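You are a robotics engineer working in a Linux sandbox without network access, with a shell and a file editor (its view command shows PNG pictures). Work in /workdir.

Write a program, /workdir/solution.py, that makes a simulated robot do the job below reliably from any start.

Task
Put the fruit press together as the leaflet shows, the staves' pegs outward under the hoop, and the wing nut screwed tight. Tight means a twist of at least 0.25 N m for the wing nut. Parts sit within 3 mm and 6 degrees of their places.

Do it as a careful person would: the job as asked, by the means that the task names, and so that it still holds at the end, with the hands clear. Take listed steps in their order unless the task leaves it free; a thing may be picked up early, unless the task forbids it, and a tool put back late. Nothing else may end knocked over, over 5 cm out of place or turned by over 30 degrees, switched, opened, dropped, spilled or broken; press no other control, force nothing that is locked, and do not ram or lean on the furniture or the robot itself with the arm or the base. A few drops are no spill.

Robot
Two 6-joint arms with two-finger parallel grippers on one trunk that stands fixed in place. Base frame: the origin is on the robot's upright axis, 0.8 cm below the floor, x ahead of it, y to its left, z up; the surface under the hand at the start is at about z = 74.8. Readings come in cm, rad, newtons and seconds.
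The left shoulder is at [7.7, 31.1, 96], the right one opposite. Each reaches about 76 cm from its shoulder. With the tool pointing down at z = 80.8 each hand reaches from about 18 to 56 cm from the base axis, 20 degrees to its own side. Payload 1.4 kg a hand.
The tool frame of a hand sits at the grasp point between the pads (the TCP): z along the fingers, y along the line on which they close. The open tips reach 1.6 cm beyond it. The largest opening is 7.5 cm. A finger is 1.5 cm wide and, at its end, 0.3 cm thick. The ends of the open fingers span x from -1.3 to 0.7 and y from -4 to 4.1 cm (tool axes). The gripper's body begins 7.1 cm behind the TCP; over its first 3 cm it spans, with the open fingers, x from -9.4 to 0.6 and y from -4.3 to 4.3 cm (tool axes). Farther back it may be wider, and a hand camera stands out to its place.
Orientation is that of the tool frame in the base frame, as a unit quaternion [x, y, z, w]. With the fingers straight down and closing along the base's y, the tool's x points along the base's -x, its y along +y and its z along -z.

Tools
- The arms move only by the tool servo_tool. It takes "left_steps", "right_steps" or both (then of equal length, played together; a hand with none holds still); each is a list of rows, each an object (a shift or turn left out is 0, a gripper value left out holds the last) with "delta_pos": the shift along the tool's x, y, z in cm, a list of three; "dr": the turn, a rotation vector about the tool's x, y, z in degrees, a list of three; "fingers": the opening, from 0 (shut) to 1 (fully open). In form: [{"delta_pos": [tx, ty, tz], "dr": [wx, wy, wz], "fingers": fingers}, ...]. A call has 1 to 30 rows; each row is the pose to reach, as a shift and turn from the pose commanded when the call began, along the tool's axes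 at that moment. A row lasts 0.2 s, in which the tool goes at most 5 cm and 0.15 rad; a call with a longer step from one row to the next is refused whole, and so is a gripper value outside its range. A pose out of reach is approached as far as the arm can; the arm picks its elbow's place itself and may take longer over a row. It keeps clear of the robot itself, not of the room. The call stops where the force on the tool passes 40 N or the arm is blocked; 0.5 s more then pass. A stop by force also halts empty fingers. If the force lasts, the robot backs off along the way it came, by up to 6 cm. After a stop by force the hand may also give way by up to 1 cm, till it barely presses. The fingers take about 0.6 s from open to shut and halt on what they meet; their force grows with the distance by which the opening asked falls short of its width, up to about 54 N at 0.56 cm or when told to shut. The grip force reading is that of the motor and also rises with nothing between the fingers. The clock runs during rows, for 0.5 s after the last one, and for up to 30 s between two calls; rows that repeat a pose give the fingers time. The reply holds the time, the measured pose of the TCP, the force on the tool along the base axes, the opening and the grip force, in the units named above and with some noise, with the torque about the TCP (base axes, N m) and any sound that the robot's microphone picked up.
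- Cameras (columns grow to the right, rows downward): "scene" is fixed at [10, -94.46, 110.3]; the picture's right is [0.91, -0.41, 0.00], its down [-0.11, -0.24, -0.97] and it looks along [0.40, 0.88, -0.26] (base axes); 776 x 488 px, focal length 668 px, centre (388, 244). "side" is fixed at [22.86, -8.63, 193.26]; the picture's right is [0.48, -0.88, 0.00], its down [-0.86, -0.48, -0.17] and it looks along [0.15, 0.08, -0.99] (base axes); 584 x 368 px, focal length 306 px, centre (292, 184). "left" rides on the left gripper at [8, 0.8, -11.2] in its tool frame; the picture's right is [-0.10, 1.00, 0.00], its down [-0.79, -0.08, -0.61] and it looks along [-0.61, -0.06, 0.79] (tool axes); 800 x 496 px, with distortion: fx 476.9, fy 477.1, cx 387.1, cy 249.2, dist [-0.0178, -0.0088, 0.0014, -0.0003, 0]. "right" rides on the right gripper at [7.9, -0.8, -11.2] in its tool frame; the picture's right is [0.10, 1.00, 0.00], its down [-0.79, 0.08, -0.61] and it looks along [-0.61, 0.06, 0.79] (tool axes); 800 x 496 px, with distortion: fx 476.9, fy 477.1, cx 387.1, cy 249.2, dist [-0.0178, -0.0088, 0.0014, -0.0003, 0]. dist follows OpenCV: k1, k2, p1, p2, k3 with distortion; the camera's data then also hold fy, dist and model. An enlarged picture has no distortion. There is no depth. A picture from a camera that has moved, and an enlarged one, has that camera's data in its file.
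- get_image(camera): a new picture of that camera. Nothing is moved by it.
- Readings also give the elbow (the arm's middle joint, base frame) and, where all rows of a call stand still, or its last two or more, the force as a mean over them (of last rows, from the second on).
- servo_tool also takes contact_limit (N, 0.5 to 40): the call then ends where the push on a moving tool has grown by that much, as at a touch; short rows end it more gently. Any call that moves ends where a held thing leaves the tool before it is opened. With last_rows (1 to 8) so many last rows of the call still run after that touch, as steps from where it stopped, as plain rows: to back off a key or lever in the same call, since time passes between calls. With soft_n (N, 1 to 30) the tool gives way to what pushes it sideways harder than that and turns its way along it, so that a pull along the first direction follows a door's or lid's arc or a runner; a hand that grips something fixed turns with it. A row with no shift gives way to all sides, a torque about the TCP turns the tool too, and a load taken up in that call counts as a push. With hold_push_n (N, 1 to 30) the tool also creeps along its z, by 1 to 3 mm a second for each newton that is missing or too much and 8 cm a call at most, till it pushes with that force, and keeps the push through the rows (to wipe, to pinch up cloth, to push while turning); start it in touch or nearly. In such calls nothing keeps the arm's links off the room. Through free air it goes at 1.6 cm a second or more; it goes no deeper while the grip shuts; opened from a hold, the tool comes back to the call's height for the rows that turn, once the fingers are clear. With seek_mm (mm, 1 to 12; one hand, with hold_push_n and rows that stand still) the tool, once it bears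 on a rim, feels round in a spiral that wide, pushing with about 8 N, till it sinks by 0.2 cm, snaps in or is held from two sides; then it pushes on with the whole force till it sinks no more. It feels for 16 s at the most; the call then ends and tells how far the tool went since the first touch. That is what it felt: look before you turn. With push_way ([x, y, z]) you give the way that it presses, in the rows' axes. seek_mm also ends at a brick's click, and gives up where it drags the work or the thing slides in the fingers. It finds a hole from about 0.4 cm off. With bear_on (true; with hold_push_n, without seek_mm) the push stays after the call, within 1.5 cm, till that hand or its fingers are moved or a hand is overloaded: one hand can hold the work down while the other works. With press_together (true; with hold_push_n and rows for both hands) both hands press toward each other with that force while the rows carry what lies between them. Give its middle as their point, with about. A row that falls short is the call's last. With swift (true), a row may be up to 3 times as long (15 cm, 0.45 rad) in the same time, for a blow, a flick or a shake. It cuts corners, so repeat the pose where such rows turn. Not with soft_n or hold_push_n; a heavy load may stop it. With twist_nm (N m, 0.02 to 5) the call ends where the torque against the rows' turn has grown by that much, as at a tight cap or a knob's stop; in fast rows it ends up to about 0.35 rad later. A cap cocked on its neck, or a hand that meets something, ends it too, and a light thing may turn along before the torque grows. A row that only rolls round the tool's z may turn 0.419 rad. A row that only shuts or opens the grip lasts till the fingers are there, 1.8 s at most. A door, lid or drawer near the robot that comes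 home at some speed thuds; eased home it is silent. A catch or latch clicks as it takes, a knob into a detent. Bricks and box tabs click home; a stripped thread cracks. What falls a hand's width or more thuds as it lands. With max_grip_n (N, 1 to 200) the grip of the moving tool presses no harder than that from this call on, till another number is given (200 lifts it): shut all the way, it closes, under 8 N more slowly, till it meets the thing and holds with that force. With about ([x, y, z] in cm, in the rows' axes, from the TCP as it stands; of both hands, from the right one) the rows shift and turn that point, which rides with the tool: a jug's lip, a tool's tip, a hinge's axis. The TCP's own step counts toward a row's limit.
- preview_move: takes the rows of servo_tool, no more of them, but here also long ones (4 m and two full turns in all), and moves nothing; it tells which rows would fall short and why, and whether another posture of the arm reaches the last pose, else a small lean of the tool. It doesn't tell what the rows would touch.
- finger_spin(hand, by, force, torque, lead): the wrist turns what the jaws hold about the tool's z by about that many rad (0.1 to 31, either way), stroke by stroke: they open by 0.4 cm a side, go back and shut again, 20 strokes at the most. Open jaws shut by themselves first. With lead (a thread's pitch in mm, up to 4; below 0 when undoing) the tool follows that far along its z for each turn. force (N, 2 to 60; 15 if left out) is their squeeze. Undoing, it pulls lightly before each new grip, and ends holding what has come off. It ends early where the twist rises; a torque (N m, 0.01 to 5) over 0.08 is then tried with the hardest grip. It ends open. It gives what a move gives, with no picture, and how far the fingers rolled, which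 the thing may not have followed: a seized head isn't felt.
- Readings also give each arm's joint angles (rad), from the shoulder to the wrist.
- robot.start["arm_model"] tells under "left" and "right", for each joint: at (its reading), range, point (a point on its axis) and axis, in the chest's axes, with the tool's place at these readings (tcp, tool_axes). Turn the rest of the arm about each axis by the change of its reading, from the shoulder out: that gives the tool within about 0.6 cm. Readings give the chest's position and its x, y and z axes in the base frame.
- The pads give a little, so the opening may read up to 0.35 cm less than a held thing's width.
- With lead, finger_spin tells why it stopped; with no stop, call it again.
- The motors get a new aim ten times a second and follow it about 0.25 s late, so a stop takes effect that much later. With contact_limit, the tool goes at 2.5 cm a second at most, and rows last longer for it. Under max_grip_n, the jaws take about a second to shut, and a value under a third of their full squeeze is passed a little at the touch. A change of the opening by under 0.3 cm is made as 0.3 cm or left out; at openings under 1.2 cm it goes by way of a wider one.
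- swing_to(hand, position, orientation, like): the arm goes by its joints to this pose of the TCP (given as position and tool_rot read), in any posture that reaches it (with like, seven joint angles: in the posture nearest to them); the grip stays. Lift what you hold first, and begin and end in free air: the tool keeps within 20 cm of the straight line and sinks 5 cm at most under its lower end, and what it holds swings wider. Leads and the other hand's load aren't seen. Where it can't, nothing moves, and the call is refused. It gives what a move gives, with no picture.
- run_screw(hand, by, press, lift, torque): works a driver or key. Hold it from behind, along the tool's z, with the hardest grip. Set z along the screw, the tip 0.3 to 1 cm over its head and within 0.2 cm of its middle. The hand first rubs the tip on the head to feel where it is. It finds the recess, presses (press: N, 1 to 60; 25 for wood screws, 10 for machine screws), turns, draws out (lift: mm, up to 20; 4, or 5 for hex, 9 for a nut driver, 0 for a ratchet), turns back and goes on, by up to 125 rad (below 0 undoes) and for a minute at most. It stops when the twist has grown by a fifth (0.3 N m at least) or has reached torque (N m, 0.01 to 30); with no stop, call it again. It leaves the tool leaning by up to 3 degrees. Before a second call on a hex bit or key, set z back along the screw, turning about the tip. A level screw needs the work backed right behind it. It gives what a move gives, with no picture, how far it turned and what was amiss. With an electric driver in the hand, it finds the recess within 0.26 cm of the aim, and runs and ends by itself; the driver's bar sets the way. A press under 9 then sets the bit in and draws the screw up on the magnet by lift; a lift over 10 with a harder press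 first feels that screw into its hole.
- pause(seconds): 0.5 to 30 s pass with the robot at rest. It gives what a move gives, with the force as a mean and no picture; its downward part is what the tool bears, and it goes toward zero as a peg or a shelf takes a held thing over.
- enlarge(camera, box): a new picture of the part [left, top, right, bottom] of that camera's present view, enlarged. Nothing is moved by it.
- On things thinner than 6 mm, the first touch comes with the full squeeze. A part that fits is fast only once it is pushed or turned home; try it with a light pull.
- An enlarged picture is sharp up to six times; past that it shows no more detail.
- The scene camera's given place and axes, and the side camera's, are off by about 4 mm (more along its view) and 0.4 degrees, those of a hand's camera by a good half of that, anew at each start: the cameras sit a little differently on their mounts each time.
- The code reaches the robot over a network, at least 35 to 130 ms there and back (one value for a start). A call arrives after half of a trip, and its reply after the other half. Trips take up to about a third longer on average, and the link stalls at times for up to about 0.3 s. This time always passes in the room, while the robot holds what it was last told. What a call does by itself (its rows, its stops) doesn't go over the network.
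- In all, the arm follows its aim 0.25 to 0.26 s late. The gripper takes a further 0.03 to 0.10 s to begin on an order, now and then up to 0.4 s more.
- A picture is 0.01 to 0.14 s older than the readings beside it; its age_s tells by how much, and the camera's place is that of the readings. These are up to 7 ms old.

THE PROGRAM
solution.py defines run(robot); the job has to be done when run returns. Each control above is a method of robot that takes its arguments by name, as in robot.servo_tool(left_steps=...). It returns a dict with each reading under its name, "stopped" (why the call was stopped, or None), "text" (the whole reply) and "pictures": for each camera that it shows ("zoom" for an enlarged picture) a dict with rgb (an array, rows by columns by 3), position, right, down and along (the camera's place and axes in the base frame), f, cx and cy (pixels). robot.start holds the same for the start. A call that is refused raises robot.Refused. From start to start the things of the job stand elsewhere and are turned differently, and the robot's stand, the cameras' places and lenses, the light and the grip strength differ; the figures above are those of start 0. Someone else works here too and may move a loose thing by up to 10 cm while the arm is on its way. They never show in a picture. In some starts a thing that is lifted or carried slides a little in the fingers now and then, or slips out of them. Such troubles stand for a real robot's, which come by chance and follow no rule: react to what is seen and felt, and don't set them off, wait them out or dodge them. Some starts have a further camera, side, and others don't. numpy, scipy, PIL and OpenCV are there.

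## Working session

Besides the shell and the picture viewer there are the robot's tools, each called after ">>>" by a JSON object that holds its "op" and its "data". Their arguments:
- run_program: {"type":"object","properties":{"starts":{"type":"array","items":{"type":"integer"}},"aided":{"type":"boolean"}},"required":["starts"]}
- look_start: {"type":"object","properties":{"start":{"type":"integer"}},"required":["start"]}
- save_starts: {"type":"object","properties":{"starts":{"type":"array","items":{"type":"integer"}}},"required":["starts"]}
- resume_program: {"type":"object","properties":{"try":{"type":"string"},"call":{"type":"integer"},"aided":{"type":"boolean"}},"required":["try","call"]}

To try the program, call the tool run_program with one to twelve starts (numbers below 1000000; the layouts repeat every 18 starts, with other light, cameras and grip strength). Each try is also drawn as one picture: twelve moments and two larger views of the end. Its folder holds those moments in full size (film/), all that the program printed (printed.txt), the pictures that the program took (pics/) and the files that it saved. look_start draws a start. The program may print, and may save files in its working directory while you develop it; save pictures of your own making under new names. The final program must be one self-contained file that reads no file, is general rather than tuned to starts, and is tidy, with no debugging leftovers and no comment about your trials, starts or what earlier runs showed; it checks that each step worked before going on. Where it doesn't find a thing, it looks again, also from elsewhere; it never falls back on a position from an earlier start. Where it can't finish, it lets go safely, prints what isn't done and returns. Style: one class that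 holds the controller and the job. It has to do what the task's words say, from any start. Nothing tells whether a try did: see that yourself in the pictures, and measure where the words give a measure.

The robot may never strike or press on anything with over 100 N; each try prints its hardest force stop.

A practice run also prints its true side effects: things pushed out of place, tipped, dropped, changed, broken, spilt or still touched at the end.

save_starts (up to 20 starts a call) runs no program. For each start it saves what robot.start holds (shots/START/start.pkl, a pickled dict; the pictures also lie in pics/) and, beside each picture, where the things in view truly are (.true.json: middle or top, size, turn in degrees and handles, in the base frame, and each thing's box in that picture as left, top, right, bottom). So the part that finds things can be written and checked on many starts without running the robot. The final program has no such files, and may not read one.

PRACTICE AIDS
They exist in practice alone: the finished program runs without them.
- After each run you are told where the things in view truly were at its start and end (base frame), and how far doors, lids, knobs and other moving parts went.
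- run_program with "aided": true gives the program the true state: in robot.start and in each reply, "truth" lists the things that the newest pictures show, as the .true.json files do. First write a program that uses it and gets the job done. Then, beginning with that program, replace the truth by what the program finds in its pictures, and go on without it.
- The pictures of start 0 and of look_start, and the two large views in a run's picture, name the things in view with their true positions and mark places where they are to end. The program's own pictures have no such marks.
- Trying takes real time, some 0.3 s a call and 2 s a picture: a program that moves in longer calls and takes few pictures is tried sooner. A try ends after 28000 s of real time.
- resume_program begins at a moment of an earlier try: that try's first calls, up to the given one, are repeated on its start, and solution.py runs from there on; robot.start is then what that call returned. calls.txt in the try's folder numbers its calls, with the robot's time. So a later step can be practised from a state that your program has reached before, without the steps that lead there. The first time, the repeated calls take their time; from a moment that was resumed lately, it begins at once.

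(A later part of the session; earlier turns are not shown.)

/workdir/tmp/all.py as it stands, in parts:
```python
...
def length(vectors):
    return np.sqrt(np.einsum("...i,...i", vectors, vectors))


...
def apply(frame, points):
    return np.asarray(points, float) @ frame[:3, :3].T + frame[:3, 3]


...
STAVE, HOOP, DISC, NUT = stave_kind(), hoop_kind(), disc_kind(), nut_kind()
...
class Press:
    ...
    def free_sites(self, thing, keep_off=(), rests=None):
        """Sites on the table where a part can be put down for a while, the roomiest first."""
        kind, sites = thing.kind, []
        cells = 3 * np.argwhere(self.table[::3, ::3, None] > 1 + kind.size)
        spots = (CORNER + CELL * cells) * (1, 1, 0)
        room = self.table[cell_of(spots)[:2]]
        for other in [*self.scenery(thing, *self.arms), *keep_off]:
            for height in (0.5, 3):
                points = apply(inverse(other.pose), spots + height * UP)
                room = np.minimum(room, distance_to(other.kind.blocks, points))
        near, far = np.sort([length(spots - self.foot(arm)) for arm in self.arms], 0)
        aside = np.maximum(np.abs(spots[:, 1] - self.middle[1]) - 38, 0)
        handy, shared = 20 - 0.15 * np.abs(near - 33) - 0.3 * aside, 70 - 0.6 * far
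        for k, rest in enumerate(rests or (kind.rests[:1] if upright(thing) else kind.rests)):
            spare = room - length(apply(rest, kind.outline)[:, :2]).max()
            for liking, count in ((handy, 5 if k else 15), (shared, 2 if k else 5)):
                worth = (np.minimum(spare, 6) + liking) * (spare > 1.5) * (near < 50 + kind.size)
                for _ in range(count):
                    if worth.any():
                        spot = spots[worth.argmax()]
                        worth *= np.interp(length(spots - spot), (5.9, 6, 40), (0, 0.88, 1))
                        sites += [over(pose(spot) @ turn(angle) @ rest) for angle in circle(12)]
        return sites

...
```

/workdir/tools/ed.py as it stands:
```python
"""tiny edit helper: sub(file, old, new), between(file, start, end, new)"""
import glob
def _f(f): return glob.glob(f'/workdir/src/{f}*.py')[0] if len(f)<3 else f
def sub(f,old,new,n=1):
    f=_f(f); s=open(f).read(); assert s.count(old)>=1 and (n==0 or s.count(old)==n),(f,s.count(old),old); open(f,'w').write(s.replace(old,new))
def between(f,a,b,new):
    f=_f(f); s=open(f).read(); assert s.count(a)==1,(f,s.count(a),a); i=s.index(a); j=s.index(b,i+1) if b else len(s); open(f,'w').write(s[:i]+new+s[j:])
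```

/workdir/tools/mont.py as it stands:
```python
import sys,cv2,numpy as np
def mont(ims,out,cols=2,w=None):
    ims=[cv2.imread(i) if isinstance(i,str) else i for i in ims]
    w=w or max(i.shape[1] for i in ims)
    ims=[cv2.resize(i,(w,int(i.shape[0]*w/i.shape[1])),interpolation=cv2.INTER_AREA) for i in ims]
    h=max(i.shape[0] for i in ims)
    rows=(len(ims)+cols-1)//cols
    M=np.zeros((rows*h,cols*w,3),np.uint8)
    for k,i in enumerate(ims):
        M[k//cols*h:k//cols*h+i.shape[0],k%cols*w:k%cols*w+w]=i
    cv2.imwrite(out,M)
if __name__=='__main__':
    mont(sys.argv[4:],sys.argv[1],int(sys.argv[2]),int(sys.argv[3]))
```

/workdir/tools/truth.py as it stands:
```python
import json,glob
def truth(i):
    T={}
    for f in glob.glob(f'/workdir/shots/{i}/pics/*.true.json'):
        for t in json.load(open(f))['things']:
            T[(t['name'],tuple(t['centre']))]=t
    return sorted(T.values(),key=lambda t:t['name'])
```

```bash
cd /workdir && cat > tmp/e.py <<'EOF'
from ed import *
sub('i','''            spare = room - length(apply(rest, kind.outline)[:, :2]).max()
''','''            spare = room - length(apply(rest, kind.outline)[:, :2]).max() - berth
''')
sub('i','''        kind, sites = thing.kind, []
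        cells''','''        kind, sites = thing.kind, []
        berth = 3 if keep_off and kind is STAVE else 0
        cells''')
EOF
./py tmp/e.py; ./res; ./virt_all | cut -c1-110; cat virt_rand
```

```text
2640 lines
L1 [54. -8.] 32s Rst4 Rpa5 pan@43,-12 Rha4 Rha13 Rha8 Rbe5 Rbe12 Rbe5 NUDGED Rdr9 Rst5 Rst6 Rst6 Lst9 Rst5 Lst
L6 [35.  0.] 27s Lpa5 pan@34,-4 Rha4 Rha14 Rha8 Rbe5 Rbe6 Rdr4 Lst7 Lst7 Lst7 Lst9 Rst9 Lst12 Rst7 Lst13 Rst5 
L10 [34. -4.] 25s Rha5 Rha7 Rbe10 Rbe5 Rbe10 Rbe6 Rdr4 Lst7 Lst8 Lst8 Lst9 Lst10 Rst6 Lst10 Rst6 Lst6 Lst12 Ls
L4 [41. -5.] 26s Rbe4 Rst4 Rpa5 pan@36,-7 Rha8 Rha12 Rha9 Rbe5 Rbe10 Rbe5 Rdr4 Rst5 Rst6 Rst7 Lst8 Lst9 Lst10 
L0 [45. -1.] 42s Rha4 Rpa5 pan@40,-13 Rha9 Rha9 Rha5 Rbe6 Rwi5 Rbe15 Rbe6 Rdr4 Rst7 Lst10 Rst6 Lst10 Rst5 Lst1
L2 [ 45. -11.] 29s Rst4 Rpa5 pan@38,-8 Rha6 Rha11 Rha8 Rbe9 Rbe5 Rbe10 Rbe5 Rdr4 Rst5 Rst6 Rst7 Rst7 OTHER1.3(
L3 [49.  5.] 26s Rst5 Lpa5 pan@38,11 Rha9 Rha10 Lha5 OTHER1.1(travel<approach) Rbe10 Lbe6 Rbe11 Lbe6 Rdr5 Lst5
L5 [49. -8.] 22s Rpa5 pan@42,-10 Rha9 Rha4 Rha11 Rha8 Rbe5 Rbe5 Rdr4 Rst5 Rst6 Rst6 Rst6 Rst9 Lst8 Lst6 Lst7 S
L8 [47.  1.] 28s Rha4 Rpa5 pan@38,-3 Rha4 Rha8 Rbe6 Rbe17 Rdr4 Lst7 Rst7 Lst8 Lst8 Lst10 Lst10 Rst6 Lst8 Lst13
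L9 [50. -8.] 36s Rbe4 Rpa5 pan@37,-7 Rha4 Rha12 Rha9 Rbe5 Rbe5 Rdr4 Rst5 Rst6 Lst9 Lst10 Lst10 Rst6 Lst11 Rst6
L11 [47. -7.] 29s Rpa5 pan@36,-4 Rha5 Rha11 Rha8 Rbe6 Rbe15 Rbe6 NUDGED Rdr9 Rst6 Lst7 Lst9 Lst9 Lst10 Rst6 Ls
L13 [48.  4.] 31s Lha4 Lst5 Lpa5 pan@35,3 Lpa5 pan@38,6 Lha9 Lha4 Rha19 Rha8 Rbe10 Lbe6 Lbe17 Lbe7 Rdr5 Lst5 L
L14 [40.  5.] 31s Lpa5 pan@35,-1 Rha5 Lha10 Rbe10 Rbe6 Rbe11 Rbe5 Rdr4 Lst6 Lst7 Lst8 Lst9 Lst10 Lst11 Rst6 Ls
L15 [55. -2.] 30s Rst5 Rst4 Lpa5 pan@38,-3 Rha5 Rha8 Rbe6 Rbe6 Rst4 Rdr5 Rst5 Rst6 Rst6 Lst8 Rst8 Lst10 Rst6 L
L16 [51. -6.] 28s Rha5 Rbe4 Rpa5 pan@41,-14 Rha5 Rha11 Rha8 Rbe5 Rbe16 Rdr4 Rst5 Rst6 Rst7 Rst10 Lst8 Lst10 Ls
L17 [50. 16.] 30s Lst5 NOROUTE(approach) Lpa!FAIL Lpa5 pan@39,15 Rha9 Lha5 Rha8 Lbe10 Lbe5 Lbe11 Lbe5 NUDGED R
#!/bin/bash
./py exp/t_virt.py $(seq $1 2 $2) > tmp/o1.txt 2>&1 & ./py exp/t_virt.py $(seq $(($1+1)) 2 $2) > tmp/o2.txt 2>&1; wait
cat tmp/o1.txt tmp/o2.txt | python3 -c "
import sys,re,itertools
for l in sys.stdin:
    w=l.split(); n=sum(bool(re.fullmatch(r'[LR][a-z]{2}-?\d+(/.*)?',x)) for x in w)
    o=[x if x!='NUDGED' else 'N'+next((y[1:3] for y in w[i:] if re.match('[LR][a-z]{2}',y)),'') for i,x in enumerate(w) if not re.fullmatch(r'[LR][a-z]{2}-?\d+(/.*)?',x)]
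    print(n,' '.join(k+('*%d'%c if (c:=len(list(g)))>1 else '') for k,g in itertools.groupby(o))[:230], l[l.index('STUCK'):].strip() if 'STUCK' in l else '')
"
```

```bash
cd /workdir && cp old/src_c10a/i_plan.py src/i_plan.py && diff -r src old/src_c10a && ./res
```

```text
2639 lines
```

>>> {"op": "run_program", "data": {"starts": [226,227,228,229,230,231,232,233]}}

```text
start 226: the program ran to its end; ended at 1550 s after 1001 calls; force stops 0; side effects: none; picture: runs/044_start226/film.png
truly, at the start (base frame, cm): press pan middle [34.2, -2.6, 81.3], turned -177.0 degrees; oak stave middle [28.2, 44.9, 78.8], turned 176.0 degrees; oak stave middle [45.2, 44.3, 78.8], turned 104.0 degrees; oak stave middle [47.4, 5.9, 78.8], turned -52.0 degrees; oak stave middle [24.1, 24.8, 78.8], turned 8.0 degrees; oak stave middle [37.5, 49.9, 78.8], turned 98.0 degrees; oak stave middle [60.2, 7.3, 78.8], turned -53.0 degrees; oak stave middle [25.1, 37.5, 78.8], turned 72.0 degrees; oak stave middle [21.2, 30.1, 78.8], turned -128.0 degrees; steel hoop middle [50.9, 22.8, 74.6], turned -102.0 degrees; half plate middle [33.8, -28.8, 75.6], turned -33.0 degrees; beech block middle [54.9, -15.3, 75.8], turned -20.0 degrees; half plate middle [33.5, -42.5, 75.6], turned -40.0 degrees; beech block middle [54.5, -5.8, 75.8], turned -53.0 degrees; drilled block middle [41.0, -18.5, 75.6], turned 19.0 degrees; iron disc middle [52.6, -30.8, 74.4], turned -91.0 degrees
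truly, at the end (base frame, cm): press pan middle [34.2, -2.6, 81.3], turned -177.0 degrees; oak stave middle [40.5, -3.5, 81.8], turned 94.0 degrees; oak stave middle [38.5, 0.8, 81.8], turned 139.0 degrees; oak stave middle [34.6, -10.1, 81.8], turned 3.0 degrees; oak stave middle [39.0, -8.0, 81.8], turned 48.0 degrees; oak stave middle [28.0, -4.2, 81.8], turned -87.0 degrees; oak stave middle [29.6, 0.3, 81.8], turned -132.0 degrees; oak stave middle [30.1, -8.7, 81.8], turned -41.0 degrees; oak stave middle [33.9, 2.3, 81.8], turned -177.0 degrees; steel hoop middle [34.2, -4.0, 84.8], turned 4.0 degrees; half plate middle [34.1, -1.4, 78.6], turned 3.0 degrees; beech block middle [36.1, -3.7, 80.2], turned 4.0 degrees; half plate middle [34.4, -6.4, 78.6], turned -176.0 degrees; beech block middle [32.3, -4.0, 80.2], turned 3.0 degrees; drilled block middle [34.3, -4.0, 84.0], turned 3.0 degrees; iron disc middle [34.4, -3.9, 86.4], turned -97.0 degrees
[138|98|142] pan [34. -4.] shift [0. 0. 0.] 25.0 [25.]
[398|262|195] LOOK FOR stave [47.  6.  2.] 2
[410|271|204]   found [47.2  6.2  5.1] [0. 0. 1.] [0.84 1.68]
[1048|698|348] mended hoop [ 0.05 -0.11  0.12] [ 0.03  0.05  0.07 -0.55  0.06  0.24]
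[1062|705|350] STOPPED stopped in row 4 (right hand): the held thing left the tool; the commanded pose is now the measured one [] [0.23 0.86 1.03 1.16 1.55 0.21]
[1062|705|350] SLIPPED disc [ 49.3 -18.6  11.6]
[1062|705|350] LOOK FOR disc [ 49. -19.   3.] 0
[1071|714|359]   found [ 51.6 -27.3   0.6] [ 0.01 -0.    1.  ] [0.91 1.15]
[1116|741|369] LOOK FOR wing nut [ 42. -42.   0.] 1
[1126|749|378]   found [ 38.7 -50.4   1.5] [0.   0.01 1.  ] [0.81 0.91]
[1227|809|396] STOPPED stopped in row 5 (right hand): the torque grew by the amount asked; the commanded pose is now the measured one [] [ 0.85  0.53  1.46  1.09  1.54 -0.85]
[1265|837|400] STOPPED stopped in row 19 (right hand): the torque grew by the amount asked; the commanded pose is now the measured one [] [0.66 0.43 1.61 1.02 1.54 1.4 ]
[1535|988|440] STOPPED stopped in row 6 (right hand): the torque grew by the amount asked; the commanded pose is now the measured one [] [0.72 0.56 1.44 1.06 1.55 0.43]
[1546|999|443] nut [   0.     -0.01   14.7     0.59   -0.43 -143.03] True
The press is put together and tight.
[1550|1001|443] END real 2197 cpu 128

start 227: the program ran to its end; ended at 562 s after 279 calls; force stops 0; side effects: none; picture: runs/044_start227/film.png
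truly, at the start (base frame, cm): press pan middle [47.1, -8.6, 80.6], turned -11.0 degrees; oak stave middle [28.4, 40.1, 78.1], turned 54.0 degrees; oak stave middle [67.3, 4.6, 78.1], turned -93.0 degrees; oak stave middle [31.0, 7.0, 78.1], turned -38.0 degrees; oak stave middle [49.6, 46.0, 78.1], turned -85.0 degrees; oak stave middle [44.0, 42.9, 78.1], turned 109.0 degrees; oak stave middle [27.6, 33.0, 78.1], turned -44.0 degrees; oak stave middle [36.6, 49.0, 78.1], turned 166.0 degrees; oak stave middle [62.4, 0.6, 78.1], turned 122.0 degrees; steel hoop middle [57.3, 26.5, 73.9], turned -179.0 degrees; half plate middle [45.2, -32.2, 75.0], turned 3.0 degrees; beech block middle [70.4, -9.4, 75.1], turned 153.0 degrees; half plate middle [34.1, -36.0, 75.0], turned 91.0 degrees; beech block middle [43.8, -54.6, 75.1], turned -100.0 degrees; drilled block middle [72.6, -25.5, 74.9], turned 89.0 degrees; iron disc middle [66.3, -44.9, 73.7], turned -149.0 degrees
truly, at the end (base frame, cm): press pan middle [47.1, -8.6, 80.6], turned -11.0 degrees; oak stave middle [28.4, 40.1, 78.1], turned 54.0 degrees; oak stave middle [67.3, 4.6, 78.1], turned -93.0 degrees; oak stave middle [31.0, 7.0, 78.1], turned -38.0 degrees; oak stave middle [49.6, 46.0, 78.1], turned -85.0 degrees; oak stave middle [44.0, 42.9, 78.1], turned 109.0 degrees; oak stave middle [27.6, 33.0, 78.1], turned -44.0 degrees; oak stave middle [36.6, 49.0, 78.1], turned 166.0 degrees; oak stave middle [62.4, 0.6, 78.1], turned 122.0 degrees; steel hoop middle [57.3, 26.5, 73.9], turned -179.0 degrees; half plate middle [45.2, -32.2, 75.0], turned 3.0 degrees; beech block middle [70.4, -9.4, 75.1], turned 153.0 degrees; half plate middle [34.1, -36.0, 75.0], turned 91.0 degrees; beech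 block middle [43.8, -54.6, 75.1], turned -100.0 degrees; drilled block middle [72.6, -25.5, 74.9], turned 89.0 degrees; iron disc middle [66.3, -44.9, 73.7], turned -149.0 degrees
[132|86|124]   peg -0.11 2.37 -2.48
[132|86|124]   peg 0.0 0.0 0.0
[132|86|124]   peg 0.0 0.0 0.0
[132|86|124]   peg 0.0 0.0 0.0
[132|86|124]   peg 0.0 0.0 0.0
[132|86|124] LOOK FOR stave [0. 0. 0.] 0
Held up: a stave can't be found.
[277|142|152] LOOK FOR half plate [ 34. -36.   0.] 0
[288|150|165]   found [ 33.7 -36.    0.9] [ 0.   -0.01  1.  ] [0.86 1.19]
[288|150|165] LOOK FOR stave [0. 0. 0.] 0
Held up: a stave can't be found.
[419|210|193] LOOK FOR half plate [ 34. -36.   0.] 0
[429|218|206]   found [ 33.7 -36.    0.9] [ 0.   -0.01  1.  ] [0.86 1.2 ]
[429|218|206] LOOK FOR stave [0. 0. 0.] 0
Held up: a stave can't be found.
Not done: half plate, beech block, drilled block, stave, hoop, disc, wing nut.
[562|279|234] END real 645 cpu 124

start 228: the program ran to its end; ended at 1388 s after 944 calls; force stops 0; side effects: none; picture: runs/044_start228/film.png
truly, at the start (base frame, cm): press pan middle [38.9, -9.4, 80.6], turned -2.0 degrees; oak stave middle [26.5, 21.7, 78.1], turned 148.0 degrees; oak stave middle [40.3, 41.7, 78.1], turned -52.0 degrees; oak stave middle [54.7, 35.9, 78.1], turned 131.0 degrees; oak stave middle [47.5, 5.4, 78.1], turned 162.0 degrees; oak stave middle [25.8, 7.3, 78.1], turned 69.0 degrees; oak stave middle [31.9, 40.1, 78.1], turned 104.0 degrees; oak stave middle [56.2, 3.6, 78.1], turned 129.0 degrees; oak stave middle [65.5, 0.3, 78.1], turned -5.0 degrees; steel hoop middle [55.2, 17.2, 73.9], turned 5.0 degrees; half plate middle [31.5, -30.8, 74.9], turned 56.0 degrees; beech block middle [48.6, -46.9, 75.1], turned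 2.0 degrees; half plate middle [40.6, -50.0, 74.9], turned -85.0 degrees; beech block middle [35.1, -40.3, 75.1], turned 70.0 degrees; drilled block middle [47.2, -30.0, 74.9], turned 86.0 degrees; iron disc middle [56.6, -54.7, 73.7], turned 67.0 degrees
truly, at the end (base frame, cm): press pan middle [38.9, -9.4, 80.6], turned -2.0 degrees; oak stave middle [34.7, -3.5, 81.1], turned -137.0 degrees; oak stave middle [34.3, -12.4, 81.1], turned -47.0 degrees; oak stave middle [43.2, -12.7, 81.1], turned 44.0 degrees; oak stave middle [39.2, -1.8, 81.1], turned 178.0 degrees; oak stave middle [43.6, -3.9, 81.1], turned 132.0 degrees; oak stave middle [38.8, -14.4, 81.1], turned -1.0 degrees; oak stave middle [45.1, -8.3, 81.1], turned 88.0 degrees; oak stave middle [32.6, -7.9, 81.1], turned -92.0 degrees; steel hoop middle [38.9, -8.1, 84.1], turned -2.0 degrees; half plate middle [38.8, -10.6, 77.9], turned 178.0 degrees; beech block middle [36.9, -8.1, 79.5], turned 178.0 degrees; half plate middle [39.1, -5.7, 77.9], turned -2.0 degrees; beech block middle [40.9, -8.1, 79.5], turned 177.0 degrees; drilled block middle [39.0, -8.1, 83.2], turned -2.0 degrees; iron disc middle [39.0, -8.2, 85.6], turned 91.0 degrees
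[132|92|126] pan [38. -8.] shift [0. 0. 0.] 32.0 [32.]
[831|580|300] mended hoop [-0.26  0.02  0.3 ] [-0.13 -0.02  0.29 -0.04 -2.39  0.35]
[854|592|306] mended hoop [-0.13 -0.02  0.29] [-0.23 -0.04  0.09  0.38 -0.49 -0.13]
[875|613|316] mended hoop [-0.23 -0.04  0.09] [-0.07 -0.01  0.11  0.51 -0.67 -0.49]
[962|671|336] STOPPED stopped in row 4 (right hand): the torque grew by the amount asked; the commanded pose is now the measured one [] [0.54 0.54 1.47 1.04 1.56 0.8 ]
[1065|739|352] STOPPED stopped in row 4 (right hand): the torque grew by the amount asked; the commanded pose is now the measured one [] [0.53 0.51 1.52 1.01 1.57 1.06]
[1267|862|384] STOPPED stopped in row 4 (right hand): the torque grew by the amount asked; the commanded pose is now the measured one [] [ 0.73  0.43  1.66  0.96  1.57 -1.75]
[1296|887|388] STOPPED stopped in row 8 (right hand): the torque grew by the amount asked; the commanded pose is now the measured one [] [ 0.73  0.5   1.55  0.99  1.58 -1.29]
[1368|929|396] STOPPED stopped in row 16 (right hand): the torque grew by the amount asked; the commanded pose is now the measured one [] [0.59 0.61 1.4  1.04 1.57 0.27]
[1380|941|399] nut [  -0.01    0.01   14.69   -0.39    0.42 -139.87] True
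The press is put together and tight.
[1388|944|399] END real 2155 cpu 111

start 229: the program ran to its end; ended at 1681 s after 1111 calls; force stops 0; side effects: none; picture: runs/044_start229/film.png
truly, at the start (base frame, cm): press pan middle [49.5, 9.2, 81.1], turned -87.0 degrees; oak stave middle [28.6, 31.6, 78.6], turned 177.0 degrees; oak stave middle [46.5, 31.4, 78.6], turned -55.0 degrees; oak stave middle [39.3, 22.6, 78.6], turned -85.0 degrees; oak stave middle [34.4, 9.6, 78.6], turned 28.0 degrees; oak stave middle [56.4, 25.2, 78.6], turned -92.0 degrees; oak stave middle [49.9, 22.9, 78.6], turned -53.0 degrees; oak stave middle [45.3, 48.5, 78.6], turned 75.0 degrees; oak stave middle [27.4, 37.3, 78.6], turned -70.0 degrees; steel hoop middle [64.5, 42.9, 74.4], turned 52.0 degrees; half plate middle [34.0, -1.2, 75.4], turned 77.0 degrees; beech block middle [67.1, -9.1, 75.6], turned -147.0 degrees; half plate middle [70.0, -31.3, 75.4], turned -42.0 degrees; beech block middle [37.7, -13.7, 75.6], turned 58.0 degrees; drilled block middle [39.0, -29.4, 75.4], turned -79.0 degrees; iron disc middle [46.5, -17.9, 74.2], turned 5.0 degrees
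truly, at the end (base frame, cm): press pan middle [35.8, 3.5, 81.1], turned -73.0 degrees; oak stave middle [40.1, 9.4, 81.6], turned 152.0 degrees; oak stave middle [34.1, -1.6, 81.6], turned -28.0 degrees; oak stave middle [31.1, 2.0, 81.6], turned -73.0 degrees; oak stave middle [42.6, 0.9, 81.6], turned 61.0 degrees; oak stave middle [35.3, 10.0, 81.6], turned -163.0 degrees; oak stave middle [38.9, -2.1, 81.6], turned 18.0 degrees; oak stave middle [31.5, 6.9, 81.6], turned -118.0 degrees; oak stave middle [43.1, 5.7, 81.6], turned 107.0 degrees; steel hoop middle [37.1, 4.0, 84.6], turned -74.0 degrees; half plate middle [34.6, 3.1, 78.4], turned 108.0 degrees; beech block middle [36.4, 5.8, 80.0], turned -74.0 degrees; half plate middle [39.5, 4.7, 78.4], turned -73.0 degrees; beech block middle [37.4, 2.1, 80.0], turned 107.0 degrees; drilled block middle [37.1, 3.8, 83.8], turned 107.0 degrees; iron disc middle [37.1, 3.8, 86.2], turned -34.0 degrees
[107|83|118] pan [51.  9.] shift [-14.  -6.   0.] 46.0 [213.]
[201|119|127] drag [('l', [51.0, 9.0], 60, 1.2), ('l', [37.0, 3.0], 60, 1.2)]
[239|138|133] pan [37.  4.] shift [0. 0. 0.] 30.0 [30.]
[322|184|147] LOOK FOR half plate [50. 15.  0.] 1
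[332|192|156]   found [59.3 11.5  0.9] [ 0.01 -0.01  1.  ] [0.87 1.38]
[693|438|240] LOOK FOR stave [45. 48.  2.] 2
[706|446|249]   found [44.9 48.5  5.1] [-0. -0.  1.] [0.83 1.37]
[1124|757|364] mended hoop [-0.18 -0.01  0.35] [-0.23  0.05  0.33 -0.5  -2.73 -0.02]
[1151|783|377] mended hoop [-0.23  0.05  0.33] [-0.09  0.05  0.33 -0.39 -2.63 -0.05]
[1174|796|383] mended hoop [-0.09  0.05  0.33] [-0.12 -0.07  0.07  0.48 -0.21 -0.41]
[1321|884|410] STOPPED stopped in row 4 (left hand): the torque grew by the amount asked; the commanded pose is now the measured one [] [0.6  0.6  1.36 1.17 1.55 1.17]
[1503|997|438] STOPPED stopped in row 4 (left hand): the torque grew by the amount asked; the commanded pose is now the measured one [] [0.61 0.61 1.37 1.15 1.55 1.13]
[1538|1024|442] STOPPED stopped in row 17 (left hand): the torque grew by the amount asked; the commanded pose is now the measured one [] [ 0.77  0.61  1.35  1.14  1.55 -0.84]
[1663|1096|458] STOPPED stopped in row 10 (left hand): the torque grew by the amount asked; the commanded pose is now the measured one [] [ 0.78  0.56  1.44  1.1   1.54 -1.21]
[1676|1109|461] nut [  0.     0.01  14.7    0.78  -0.33 -20.12] True
The press is put together and tight.
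[1681|1111|461] END real 2442 cpu 133

start 230: the program ran to its end; ended at 1512 s after 934 calls; force stops 0; side effects: none; picture: runs/044_start230/film.png
truly, at the start (base frame, cm): press pan middle [42.1, 5.0, 81.0], turned 100.0 degrees; oak stave middle [33.5, 49.0, 78.5], turned 178.0 degrees; oak stave middle [40.3, 19.3, 78.5], turned 51.0 degrees; oak stave middle [39.3, 50.9, 78.5], turned 63.0 degrees; oak stave middle [24.7, 18.8, 78.5], turned -25.0 degrees; oak stave middle [23.0, 39.0, 78.5], turned -89.0 degrees; oak stave middle [35.6, 35.9, 78.9], turned -83.0 degrees; oak stave middle [58.1, 7.2, 78.5], turned -8.0 degrees; oak stave middle [27.4, 48.6, 78.5], turned -166.0 degrees; steel hoop middle [50.2, 37.2, 74.3], turned 95.0 degrees; half plate middle [34.0, -19.1, 75.3], turned 95.0 degrees; beech block middle [59.2, -24.4, 75.5], turned -12.0 degrees; half plate middle [48.7, -28.7, 75.3], turned -31.0 degrees; beech block middle [55.8, -38.2, 75.5], turned -113.0 degrees; drilled block middle [45.1, -41.4, 75.3], turned 29.0 degrees; iron disc middle [59.6, -12.1, 74.1], turned -99.0 degrees
truly, at the end (base frame, cm): press pan middle [36.1, 1.5, 81.0], turned 101.0 degrees; oak stave middle [41.0, 2.4, 81.5], turned 101.0 degrees; oak stave middle [31.3, -4.0, 81.5], turned -33.0 degrees; oak stave middle [36.0, -4.8, 81.5], turned 11.0 degrees; oak stave middle [40.0, -2.2, 81.5], turned 56.0 degrees; oak stave middle [33.5, 7.5, 81.5], turned -169.0 degrees; oak stave middle [28.6, 0.0, 81.5], turned -79.0 degrees; oak stave middle [29.5, 4.8, 81.5], turned -123.0 degrees; oak stave middle [38.3, 6.5, 81.5], turned 146.0 degrees; steel hoop middle [34.7, 1.3, 84.4], turned -79.0 degrees; half plate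 middle [32.2, 0.7, 78.3], turned 101.0 degrees; beech block middle [35.0, -0.7, 79.9], turned 101.0 degrees; half plate middle [37.2, 1.7, 78.3], turned -79.0 degrees; beech block middle [34.4, 3.1, 79.9], turned -78.0 degrees; drilled block middle [34.8, 1.2, 83.7], turned 101.0 degrees; iron disc middle [34.8, 1.3, 86.1], turned -26.0 degrees
[137|91|127] pan [40.  4.] shift [-6. -4.  0.] 33.0 [35.]
[180|98|128] drag [('l', [40.0, 4.0], 60, 1.2), ('l', [34.0, 0.0], 60, 1.2)]
[212|114|134] pan [34.  1.] shift [0. 0. 0.] 27.0 [27.]
[959|626|315] mended hoop [0.18 0.01 0.04] [ 0.09 -0.    0.02 -0.01  0.1  -0.5 ]
[1015|660|326] STOPPED stopped in row 6 (right hand): the held thing left the tool; the commanded pose is now the measured one [] [0.64 0.73 0.99 1.29 1.62 0.35]
[1015|660|326] SLIPPED wing nut [40.5 -3.1 19.7]
[1015|660|326] LOOK FOR wing nut [41. -3.  6.] 0
[1026|669|334]   found [ 53.4 -19.9   1.3] [0.21 0.98 0.03] [0.77 0.55]
[1059|684|339] LOOK FOR wing nut [ 40. -51.   0.] 0
[1069|692|348]   found [ 39.8 -51.4   1.5] [-0.   -0.01  1.  ] [0.77 0.95]
[1133|725|358] STOPPED stopped in row 16 (left hand): the torque grew by the amount asked; the commanded pose is now the measured one [] [ 0.89  0.6   1.34  1.11  1.58 -0.77]
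[1495|921|410] STOPPED stopped in row 10 (left hand): the torque grew by the amount asked; the commanded pose is now the measured one [] [0.72 0.58 1.41 1.08 1.57 1.17]
[1507|932|413] nut [ -0.01  -0.01  14.71  -0.06  -0.33 125.26] True
The press is put together and tight.
[1512|934|413] END real 2172 cpu 119

start 231: the program ran to its end; ended at 1455 s after 920 calls; force stops 0; side effects: none; picture: runs/044_start231/film.png
truly, at the start (base frame, cm): press pan middle [54.5, -0.3, 80.5], turned -159.0 degrees; oak stave middle [27.0, 43.3, 78.0], turned 80.0 degrees; oak stave middle [30.2, 17.0, 78.0], turned 173.0 degrees; oak stave middle [32.8, 4.4, 78.0], turned -18.0 degrees; oak stave middle [33.6, -7.7, 78.0], turned -79.0 degrees; oak stave middle [46.5, 50.4, 78.0], turned 164.0 degrees; oak stave middle [34.6, 46.3, 78.0], turned -143.0 degrees; oak stave middle [48.8, 44.6, 78.0], turned -168.0 degrees; oak stave middle [34.7, 11.3, 78.0], turned 8.0 degrees; steel hoop middle [59.9, 27.8, 73.8], turned -72.0 degrees; half plate middle [45.8, -21.1, 74.8], turned 131.0 degrees; beech block middle [34.0, -18.1, 75.0], turned 23.0 degrees; half plate middle [34.1, -36.7, 74.8], turned -103.0 degrees; beech block middle [43.4, -33.3, 75.0], turned 138.0 degrees; drilled block middle [65.0, -40.7, 74.8], turned -162.0 degrees; iron disc middle [65.2, -29.7, 73.6], turned -17.0 degrees
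truly, at the end (base frame, cm): press pan middle [38.4, -2.1, 80.5], turned -140.0 degrees; oak stave middle [38.6, -9.3, 81.0], turned -5.0 degrees; oak stave middle [35.2, 1.7, 81.0], turned -140.0 degrees; oak stave middle [34.4, -7.1, 81.0], turned -50.0 degrees; oak stave middle [39.8, 3.3, 81.0], turned 175.0 degrees; oak stave middle [32.9, -2.5, 81.0], turned -95.0 degrees; oak stave middle [43.2, -7.9, 81.0], turned 39.0 degrees; oak stave middle [44.0, 0.9, 81.0], turned 130.0 degrees; oak stave middle [45.5, -3.6, 81.0], turned 85.0 degrees; steel hoop middle [39.2, -3.0, 84.0], turned -140.0 degrees; half plate middle [37.6, -1.2, 77.8], turned 40.0 degrees; beech block middle [37.6, -4.4, 79.4], turned -141.0 degrees; half plate middle [40.8, -5.0, 77.8], turned -140.0 degrees; beech block middle [40.7, -1.8, 79.4], turned 40.0 degrees; drilled block middle [39.2, -3.2, 83.2], turned -140.0 degrees; iron disc middle [39.3, -3.1, 85.6], turned 48.0 degrees
[127|88|122]   peg -0.79 2.4 -3.19
[127|88|122] pan [55. -1.] shift [-16.  -2.   0.] 51.0 [232.]
[234|130|131] drag [('l', [55.0, -1.0], 60, 1.2), ('l', [39.0, -3.0], 60, 1.2)]
[276|150|138] pan [39. -3.] shift [0. 0. 0.] 33.0 [33.]
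[951|605|292] STOPPED stopped in row 8 (right hand): the held thing left the tool; the commanded pose is now the measured one [] [ 0.56  1.27  0.51  0.91  1.11 -0.93]
[951|605|292] SLIPPED hoop [55.4 13.6  5.9]
[951|605|292] LOOK FOR hoop [55. 14.  2.] 0
[969|617|301]   found [53.2 12.5  0.8] [ 0.01 -0.    1.  ] [0.72 1.05]
[1052|684|329] mended hoop [-0.35 -0.18  0.07] [-0.1  -0.09  0.08  0.18 -0.57  0.68]
[1438|907|396] STOPPED stopped in row 20 (right hand): the torque grew by the amount asked; the commanded pose is now the measured one [] [0.68 0.73 1.18 1.12 1.55 0.24]
[1449|918|399] nut [ 0.02  0.01 14.69 -0.21 -0.07  9.95] True
The press is put together and tight.
[1455|920|399] END real 2000 cpu 125

start 232: the program ran to its end; ended at 1392 s after 871 calls; force stops 0; side effects: none; picture: runs/044_start232/film.png
truly, at the start (base frame, cm): press pan middle [50.6, -6.3, 81.5], turned -85.0 degrees; oak stave middle [33.3, 40.4, 79.0], turned -80.0 degrees; oak stave middle [31.7, 13.9, 79.0], turned 15.0 degrees; oak stave middle [29.9, 22.4, 79.0], turned 115.0 degrees; oak stave middle [34.3, -0.3, 79.0], turned -137.0 degrees; oak stave middle [40.8, 32.4, 79.4], turned -85.0 degrees; oak stave middle [58.5, 8.6, 79.0], turned 106.0 degrees; oak stave middle [44.7, 6.9, 79.0], turned 0.0 degrees; oak stave middle [32.0, 5.8, 79.0], turned -35.0 degrees; steel hoop middle [65.9, 25.5, 74.8], turned 90.0 degrees; half plate middle [37.1, -25.8, 75.8], turned 174.0 degrees; beech block middle [48.1, -22.3, 76.0], turned -152.0 degrees; half plate middle [44.9, -48.8, 75.8], turned 133.0 degrees; beech block middle [63.8, -33.4, 76.0], turned -178.0 degrees; drilled block middle [44.5, -35.1, 75.8], turned -9.0 degrees; iron disc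 middle [56.7, -21.6, 74.6], turned 13.0 degrees
truly, at the end (base frame, cm): press pan middle [36.5, -6.2, 81.5], turned -94.0 degrees; oak stave middle [31.6, -5.9, 82.0], turned -94.0 degrees; oak stave middle [41.9, -11.1, 82.0], turned 41.0 degrees; oak stave middle [38.3, 0.0, 82.0], turned 176.0 degrees; oak stave middle [42.6, -2.2, 82.0], turned 131.0 degrees; oak stave middle [37.4, -12.6, 82.0], turned -3.0 degrees; oak stave middle [33.7, -1.5, 82.0], turned -139.0 degrees; oak stave middle [33.1, -10.4, 82.0], turned -48.0 degrees; oak stave middle [44.1, -6.8, 82.0], turned 86.0 degrees; steel hoop middle [37.8, -6.3, 84.9], turned -94.0 degrees; half plate middle [40.4, -6.5, 78.8], turned -94.0 degrees; beech block middle [38.1, -4.5, 80.4], turned 86.0 degrees; half plate middle [35.3, -6.1, 78.8], turned 86.0 degrees; beech block middle [37.7, -8.1, 80.4], turned -94.0 degrees; drilled block middle [37.8, -6.2, 84.1], turned 86.0 degrees; iron disc middle [37.8, -6.4, 86.5], turned -28.0 degrees
[125|86|122] pan [52. -6.] shift [-14.   0.   0.] 44.0 [205.]
[192|108|127] drag [('r', [52.0, -6.0], 60, 1.2), ('r', [38.0, -6.0], 60, 1.2)]
[232|128|133] pan [37. -6.] shift [0. 0. 0.] 28.0 [28.]
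[503|322|202] LOOK FOR wing nut [ 58. -41.   0.] 4
[516|331|211]   found [ 57.8 -40.6   1.5] [-0.  0.  1.] [0.82 0.93]
[847|559|289] LOOK FOR disc [ 56. -21.   0.] 2
[864|569|298]   found [ 56.4 -21.4   0.6] [0.   0.01 1.  ] [0.89 1.78]
[864|569|298] nudge hoop [-4.5  3.6  0.  -0.   0.  -1.3] [0.25 1.19 0.91 0.43 1.77 0.35]
[909|580|299] LOOK FOR hoop [61. 29.  0.] 0
[918|588|308]   found [60.3 29.6  0.7] [-0.  0.  1.] [0.72 1.13]
[1102|703|347] STOPPED stopped in row 4 (right hand): the torque grew by the amount asked; the commanded pose is now the measured one [] [ 0.73  0.53  1.46  1.18  1.55 -1.51]
[1375|857|387] STOPPED stopped in row 16 (right hand): the torque grew by the amount asked; the commanded pose is now the measured one [] [0.55 0.62 1.35 1.18 1.56 0.87]
[1387|869|390] nut [-0.   -0.01 14.69  0.2   0.51 99.06] True
The press is put together and tight.
[1391|871|390] END real 2040 cpu 123

start 233: the program ran to its end; ended at 1660 s after 978 calls; force stops 0; side effects: none; picture: runs/044_start233/film.png
truly, at the start (base frame, cm): press pan middle [49.0, 15.9, 82.4], turned -85.0 degrees; oak stave middle [30.9, 55.5, 79.9], turned -123.0 degrees; oak stave middle [38.8, 59.1, 79.9], turned -147.0 degrees; oak stave middle [29.3, 35.2, 79.9], turned 137.0 degrees; oak stave middle [26.8, 41.7, 79.9], turned -39.0 degrees; oak stave middle [50.5, 36.0, 79.9], turned 158.0 degrees; oak stave middle [48.0, 53.0, 79.9], turned -77.0 degrees; oak stave middle [49.9, 45.6, 79.9], turned -45.0 degrees; oak stave middle [30.4, 16.2, 79.9], turned 3.0 degrees; steel hoop middle [63.8, 47.3, 75.7], turned 113.0 degrees; half plate middle [50.7, -15.9, 76.8], turned 81.0 degrees; beech block middle [44.0, -0.3, 76.9], turned -175.0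 degrees; half plate middle [40.6, -19.4, 76.8], turned 95.0 degrees; beech block middle [55.5, 0.6, 76.9], turned -107.0 degrees; drilled block middle [66.7, -9.3, 76.7], turned 99.0 degrees; iron disc middle [74.5, -30.8, 75.5], turned -167.0 degrees
truly, at the end (base frame, cm): press pan middle [39.0, 16.2, 82.4], turned -66.0 degrees; oak stave middle [34.4, 14.2, 82.9], turned -66.0 degrees; oak stave middle [37.7, 22.5, 82.9], turned -156.0 degrees; oak stave middle [42.5, 22.5, 82.9], turned 158.0 degrees; oak stave middle [37.9, 10.8, 82.9], turned -21.0 degrees; oak stave middle [46.0, 19.2, 82.9], turned 113.0 degrees; oak stave middle [34.3, 19.0, 82.9], turned -111.0 degrees; oak stave middle [42.7, 11.0, 82.9], turned 24.0 degrees; oak stave middle [46.1, 14.4, 82.9], turned 68.0 degrees; steel hoop middle [40.2, 16.8, 85.9], turned -66.0 degrees; half plate middle [37.9, 15.6, 79.7], turned 113.0 degrees; beech block middle [40.9, 14.9, 81.3], turned -66.0 degrees; half plate middle [42.6, 17.8, 79.7], turned -66.0 degrees; beech block middle [39.4, 18.5, 81.3], turned -67.0 degrees; drilled block middle [40.1, 16.7, 85.1], turned 113.0 degrees; iron disc middle [40.3, 16.7, 87.5], turned -100.0 degrees
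[136|88|125] pan [50. 16.] shift [-10.   0.   0.] 43.0 [215.]
[202|107|130] drag [('l', [50.0, 16.0], 60, 1.2), ('l', [40.0, 16.0], 60, 1.2)]
[232|123|136] pan [40. 17.] shift [0. 0. 0.] 27.0 [27.]
[507|305|199] nudge drilled block [ 1.8 -0.6  0.   0.  -0.  -1. ] [ 0.48  1.07  1.57 -0.58  1.73 -0.99]
[540|314|200] LOOK FOR drilled block [ 68. -10.   1.] 0
[552|323|209]   found [69.8 -9.9  1.8] [0. 0. 1.] [0.92 1.4 ]
[552|323|209] tow drilled block 7.7 [('r', [70.0, -10.0], 45, 5.147500019675164), ('r', [59.0, -13.0], 45, 5.147500019675164)]
[578|332|210] LOOK FOR drilled block [ 59. -13.   1.] 0
[587|340|219]   found [ 62.1 -13.6   1.8] [ 0.01 -0.    1.  ] [0.91 1.17]
[1006|625|320] nudge hoop [-5.6  1.6  0.  -0.   0.  -1.3] [-0.11  1.22  0.88  0.58  1.49 -1.62]
[1037|633|321] LOOK FOR hoop [58. 49.  0.] 0
[1049|641|330]   found [56.9 48.9  0.8] [-0. -0.  1.] [0.7  1.04]
[1114|682|348] mended hoop [-0.08  0.01  0.14] [-0.12  0.04  0.05  0.06 -0.19  0.24]
[1133|690|349] STOPPED stopped in row 8 (right hand): the held thing left the tool; the commanded pose is now the measured one [] [0.   1.33 0.55 0.36 1.62 0.01]
[1133|690|349] SLIPPED disc [ 75.5 -31.1   6.7]
[1133|690|349] LOOK FOR disc [ 75. -31.   2.] 0
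[1143|699|358]   found [ 74.4 -30.8   0.7] [-0.    0.01  1.  ] [0.88 1.83]
[1143|699|358] nudge disc [-9.   0.1  0.  -0.  -0.   0. ] [-0.01  1.34  0.73  0.42  1.78  1.78]
[1183|709|359] LOOK FOR disc [ 66. -31.   0.] 0
[1192|717|368]   found [ 66.  -30.6   0.7] [0.   0.01 1.  ] [0.9  1.99]
[1351|809|395] STOPPED stopped in row 5 (left hand): the torque grew by the amount asked; the commanded pose is now the measured one [] [0.24 0.47 1.53 1.19 1.54 1.33]
[1644|965|435] STOPPED stopped in row 13 (left hand): the torque grew by the amount asked; the commanded pose is now the measured one [] [ 0.43  0.51  1.5   1.17  1.53 -0.9 ]
[1655|976|438] nut [-0.01  0.01 14.69  0.15 -0.03  9.53] True
The press is put together and tight.
[1659|978|438] END real 2230 cpu 141
```

```bash
cd /workdir; grep -v "follow\|route" runs/044_start227/log.txt | awk -F'[][|]' '($3<=86)' | cut -c1-140 | grep -v "guess" | awk -F'[][|]' '$4<60' | head -70; cat tools/dev.py
```

```text
[0|0|0]   fingers left 0.19 [  7.83   0.7  -11.27]
[0|0|0]   fingers right 0.8 [  8.04  -0.89 -11.23]
[0|0|0]    fits []
[0|0|1]    fits [('pan', 0.72, 0.55)]
[7|4|2]    fits [('pan', 0.87, 0.52)]
[7|5|3]    fits [('pan', 0.73, 0.21)]
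[7|5|4]   fingers right 0.79 [  7.8   -0.83 -11.03]
[7|5|4]    fits [('pan', 0.83, 0.53)]
[12|8|5]    fits [('pan', 0.87, 0.51)]
[12|9|6]    fits [('pan', 0.86, 0.09)]
[12|9|7]   fingers right 0.71 [  7.78  -0.84 -11.03]
[12|9|7]    fits [('pan', 0.84, 0.53)]
[16|12|8]    fits [('pan', 0.87, 0.51)]
[16|13|9]    fits [('pan', 0.77, 0.2)]
[16|13|10]   fingers right 0.74 [  7.78  -0.83 -11.03]
[16|13|10]    fits [('pan', 0.8, 0.57)]
[19|16|11]    fits [('pan', 0.86, 0.51)]
[19|17|12]    fits [('pan', 0.82, 0.48)]
[19|17|13]   fingers right 0.78 [  7.78  -0.84 -11.02]
[19|17|13]    fits [('pan', 0.84, 0.51)]
[23|20|14]    fits [('pan', 0.86, 0.51)]
[23|21|15]    fits [('pan', 0.81, 0.52)]
[23|21|16]   fingers right 0.72 [  7.78  -0.84 -11.03]
[23|21|16]    fits [('pan', 0.83, 0.52)]
[29|25|17]    fits [('pan', 0.86, 0.5)]
[29|26|18]    fits [('pan', 0.79, 0.42)]
[29|26|19]   fingers left 0.3 [  7.83   0.7  -11.27]
[29|26|19]    fits [('pan', 0.66, 0.5)]
[34|29|20]    fits [('pan', 0.87, 0.5)]
[34|30|21]    fits [('pan', 0.78, 0.26)]
[34|30|22]   fingers left 0.24 [  7.84   0.7  -11.3 ]
[34|30|22]    fits [('pan', 0.5, 0.51)]
[34|30|23]    fits [('pan', 0.51, 0.51)]
[40|33|24]    fits [('pan', 0.86, 0.5)]
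[40|34|25]    fits [('pan', 0.79, 0.25)]
[40|34|26]   fingers left 0.18 [  8.01   0.6  -11.34]
[40|34|26]    fits [('pan', 0.56, 0.52)]
[40|34|27]    fits [('pan', 0.57, 0.54)]
[45|37|28]    fits [('pan', 0.86, 0.5)]
[45|38|29]    fits [('pan', 0.82, 0.5)]
[45|38|30]   fingers left 0.15 [  8.07   0.66 -11.28]
[45|38|30]    fits [('pan', 0.49, 0.51)]
[50|41|31]    fits [('pan', 0.86, 0.5)]
[50|42|32]    fits [('pan', 0.83, 0.52)]
[50|42|33]   fingers left 0.28 [  8.06   0.66 -11.28]
[50|42|33]    fits [('pan', 0.54, 0.49)]
[50|42|34]    fits [('pan', 0.54, 0.49)]
[57|44|35]   sweep left [28. 43.] 9.7
[57|44|35]    fits []
[61|46|36]   sweep left [56. 41.] 6.0
[61|46|36]    fits []
[65|48|37]   sweep left [26. 29.] 5.9
[65|48|37]    fits [('pan', 0.36, 0.29)]
[69|50|38]   sweep left [29. 46.] 3.5
[69|50|38]    fits []
[74|52|39]   sweep left [25. 27.] 1.7
[74|52|39]    fits [('pan', 0.41, 0.11)]
[78|54|40]   sweep left [24. 41.] 1.1
[78|54|40]    fits []
[82|56|41]   sweep left [47. -4.] 1.0
[82|56|41]    fits [('pan', 0.58, 0.56)]
[88|59|42]   sweep left [61. 44.] 0.9
[88|59|42]    fits []
[92|61|43]   sweep left [47. -4.] 0.8
[92|61|43]    fits [('pan', 0.55, 0.37)]
[95|63|44]   sweep left [47. -4.] 0.5
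[95|63|44]    fits [('pan', 0.53, 0.52)]
[103|66|45]   sweep right [ 32. -58.] 8.1
[103|66|45]    fits []
[107|68|46]   sweep right [ 26. -44.] 3.7
import sys,os,pickle,json,time,glob
sys.path.insert(0,'/workdir/tools')
exec(compile(''.join(open(f).read() for f in sorted(glob.glob('/workdir/src/*.py'))),'/workdir/tmp/all.py','exec'))
open('/workdir/tmp/all.py','w').write(''.join(open(f).read() for f in sorted(glob.glob('/workdir/src/*.py'))))
from mont import mont
from truth import truth
np.set_printoptions(precision=3,suppress=True,linewidth=200)
exec(open('/workdir/tools/devfun.py').read())
def records(path):
    R=[]
    with open(path+'/rec.pkl','rb') as f:
        while True:
            try: R.append(pickle.load(f))
            except EOFError: return R
def decoded(r): return {**r,'pictures':{c:{**p,'rgb':cv2.imdecode(p['rgb'],1)} for c,p in r['pictures'].items()}}
class Loose:
    """replays a record picture by picture"""
    Refused=KeyError
    def __init__(s,path): s.R=records(path); s.start=decoded(s.R[0][2]); s.n=0
    def __getattr__(s,name):
        def f(**k):
            j=next(i for i in range(s.n+1,len(s.R)) if s.R[i][0] in('get_image','enlarge'))
            if name in('get_image','enlarge'):
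                j=next(i for i in range(j,len(s.R)) if s.R[i][1].get('camera')==k['camera']); s.R.insert(s.n+1,s.R.pop(j)) if s.R[j-1][0]=='enlarge' else None
                s.n=next(i for i in range(s.n+1,len(s.R)) if s.R[i][0] in('get_image','enlarge')); return decoded(s.R[s.n][2])
            return next(s.R[i][2] for i in range(j,-1,-1) if 'left_position' in s.R[i][2])
        return f
Press.debug=lambda s,v:None; Press.trace=lambda s,*a:None; Press.keep=lambda s,*a:None
Press.note=lambda s,*a,level=1:print(*a) if level<=VERB[0] else None
VERB=[1]
def surveyed(path):
    P=Press(Loose(path)); out=[]
    def keep(n,v): out.append(v); raise StopIteration
    P.keep=keep; P.route=lambda arm,goal:goal[None]
    try: P.survey()
    except StopIteration: pass
    return P,out[0]
def refit(P,views,kind,make,par,rounds=6,sig=.3):
    """fits shape parameters; make(**par) gives a shape"""
    names=list(par); p0=dict(par)
    for it in range(rounds):
        s=kind.shape=make(**par); D=[]
        for n in names:
            e=make(**{**par,n:par[n]+1e-4}).ends; D.append((e[s.edge,0]+s.along[:,None]*(e[s.edge,1]-e[s.edge,0])-s.points)/1e-4)
        D=np.array(D); H=np.eye(len(names))/sig**2; g=np.array([p0[n]-par[n] for n in names])/sig**2; sup=[]
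        for v,others,things in views:
            d=render(v,others,blank(v))
            for t in things:
                e=visible_edges(v,d,t)
                if len(e.points)<30: continue
                W=np.diag([.1]*3+[.004]*3)**2; f=fit_edges(v,t.pose,e,W); sup.append(f.support)
                blur=max(1.2,6*(1-1.3*it/rounds))*v.f/apart(v.pose,t.pose)[0]/13
                pl,wo=find_steps(v,e,project(v,apply(t.pose,e.points))[0],int(3*blur)+2); b=wo*np.exp(-.5*((pl-(f.slopes@f.step)[:,None]*(it>rounds/2))/blur)**2)
                m=pl[np.arange(len(b)),b.argmax(1)]; w=b.max(1)/(b.max(1)+.25)/blur**2/3
                J=np.c_[f.slopes,np.einsum('pnj,nj->np',D[:,e.index],f.slopes[:,:3]@t.pose[:3,:3])]
                A=J.T*w@J; c=J.T*w@m; K=A[6:,:6]@inverse(A[:6,:6]+inverse(W)); H+=A[6:,6:]-K@A[:6,6:]; g+=c[6:]-K@c[:6]
        for n,x in zip(names,np.linalg.solve(H,g)): par[n]+=float(x)
        print(np.mean(sup).round(2),end=' ')
    print(kind.name,{n:round(x,2) for n,x in par.items()})
def traces(path):
    R=[]
    with open(path+'/trace.pkl','rb') as f:
        while True:
            try: R.append(pickle.load(f))
            except EOFError: return R
def start_of(path): return pickle.load(open(path+'/rec.pkl','rb'))[2]
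_KINDS=[PAN,PLATE,BLOCK,DRILLED,STAVE,HOOP,DISC,NUT,RACK,LEAFLET]
class _Up(pickle.Unpickler):
    def persistent_load(s,n): return next(k for k in _KINDS if k.name==n)
def state(folder,n):
    P=Press.__new__(Press); d,P.extra=_Up(open(f'/workdir/runs/{folder}/st/{n}.pkl','rb')).load(); vars(P).update(d); return P
def plan_map(P,sites=(),out='tmp/a.jpg',k=3):
    im=np.where(P.table>0,230,90).astype(np.uint8)
    im=cv2.cvtColor(cv2.resize(im,None,fx=k,fy=k,interpolation=0),cv2.COLOR_GRAY2BGR)
    def dot(p,c,r=0): q=((p-CORNER)/CELL*k).astype(int); cv2.circle(im,(int(q[1]),int(q[0])),r,c,-1)
    for t in P.things:
        if not t.lost:
            for p in apply(t.pose,t.kind.shape.points): dot(p,(0,0,255))
    for s in sites: dot(s[-1][:3,3],(0,160,0),2)
    for a in P.arms: dot(P.foot(a)+(5,0,0),(255,0,0),5)
    im=im[::-1,::-1]
    if out: cv2.imwrite(out,im)
    return im
class _Pk(pickle.Pickler):
    def persistent_id(s,o): return next((k.name for k in _KINDS if k is o),None) if type(o) is SimpleNamespace else None
def cached(folder):
    f=f'/workdir/tmp/sv_{folder}.pkl'
    if not os.path.exists(f):
        P,views=surveyed('/workdir/runs/'+folder)
        for v in views: del v.drawing
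        _Pk(open(f,'wb')).dump(({k:v for k,v in vars(P).items() if k not in('robot','keep','route')},views))
    P=Press.__new__(Press); d,views=_Up(open(f,'rb')).load(); vars(P).update(d); P.prepare(views); return P,views
def end_truth(folder):
    import re
    L=int(folder.split('start')[1]); T=[dict(t) for t in truth(L%18)]
    if L==49: [t for t in T if t['name']=='press pan'][0]['centre']=np.add([t for t in T if t['name']=='press pan'][0]['centre'],(-2.5,-5.4,0))
    return T
def true_things(P,L):
    T=truth(L%18); z=[t for t in T if t['name']=='press pan'][0]; G=P.pan.pose@inverse(true_pose(z))
    return [SimpleNamespace(kind=KIND[t['name']],pose=G@true_pose(t)) for t in T]
def found(folder):
    P=Press.__new__(Press); d,views=_Up(open(f'/workdir/tmp/fd_{folder}.pkl','rb')).load(); vars(P).update(d); P.prepare(views); return P,views
def crops(P,views,point,things,out='tmp/a.jpg',r=14,cols=6,w=260):
    ims=[]
    for k,v in enumerate(views):
        px,d=project(v,np.array(point,float))
        if d<3 or not inside(v,px,-30): continue
        im=overlay(P,v,1,things); h=int(r*v.f/d); im=cv2.getRectSubPix(im,(2*h,2*h),tuple(map(float,np.clip(px,0,v.size-1))))
        im=cv2.resize(im,(w,w),interpolation=cv2.INTER_CUBIC); cv2.putText(im,str(k),(5,20),0,.7,(255,255,255),2); ims.append(im)
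    while len(ims)%cols: ims.append(np.zeros((w,w,3),np.uint8))
    cv2.imwrite(out,np.vstack([np.hstack(ims[i:i+cols]) for i in range(0,len(ims),cols)]))
```

```bash
cd /workdir && D=runs/044_start227/dbg; python3 tools/mont.py tmp/a.jpg 3 480 $D/005.jpg $D/020.jpg $D/023.jpg $D/036.jpg $D/037.jpg $D/038.jpg
```

```text
(no output)
```

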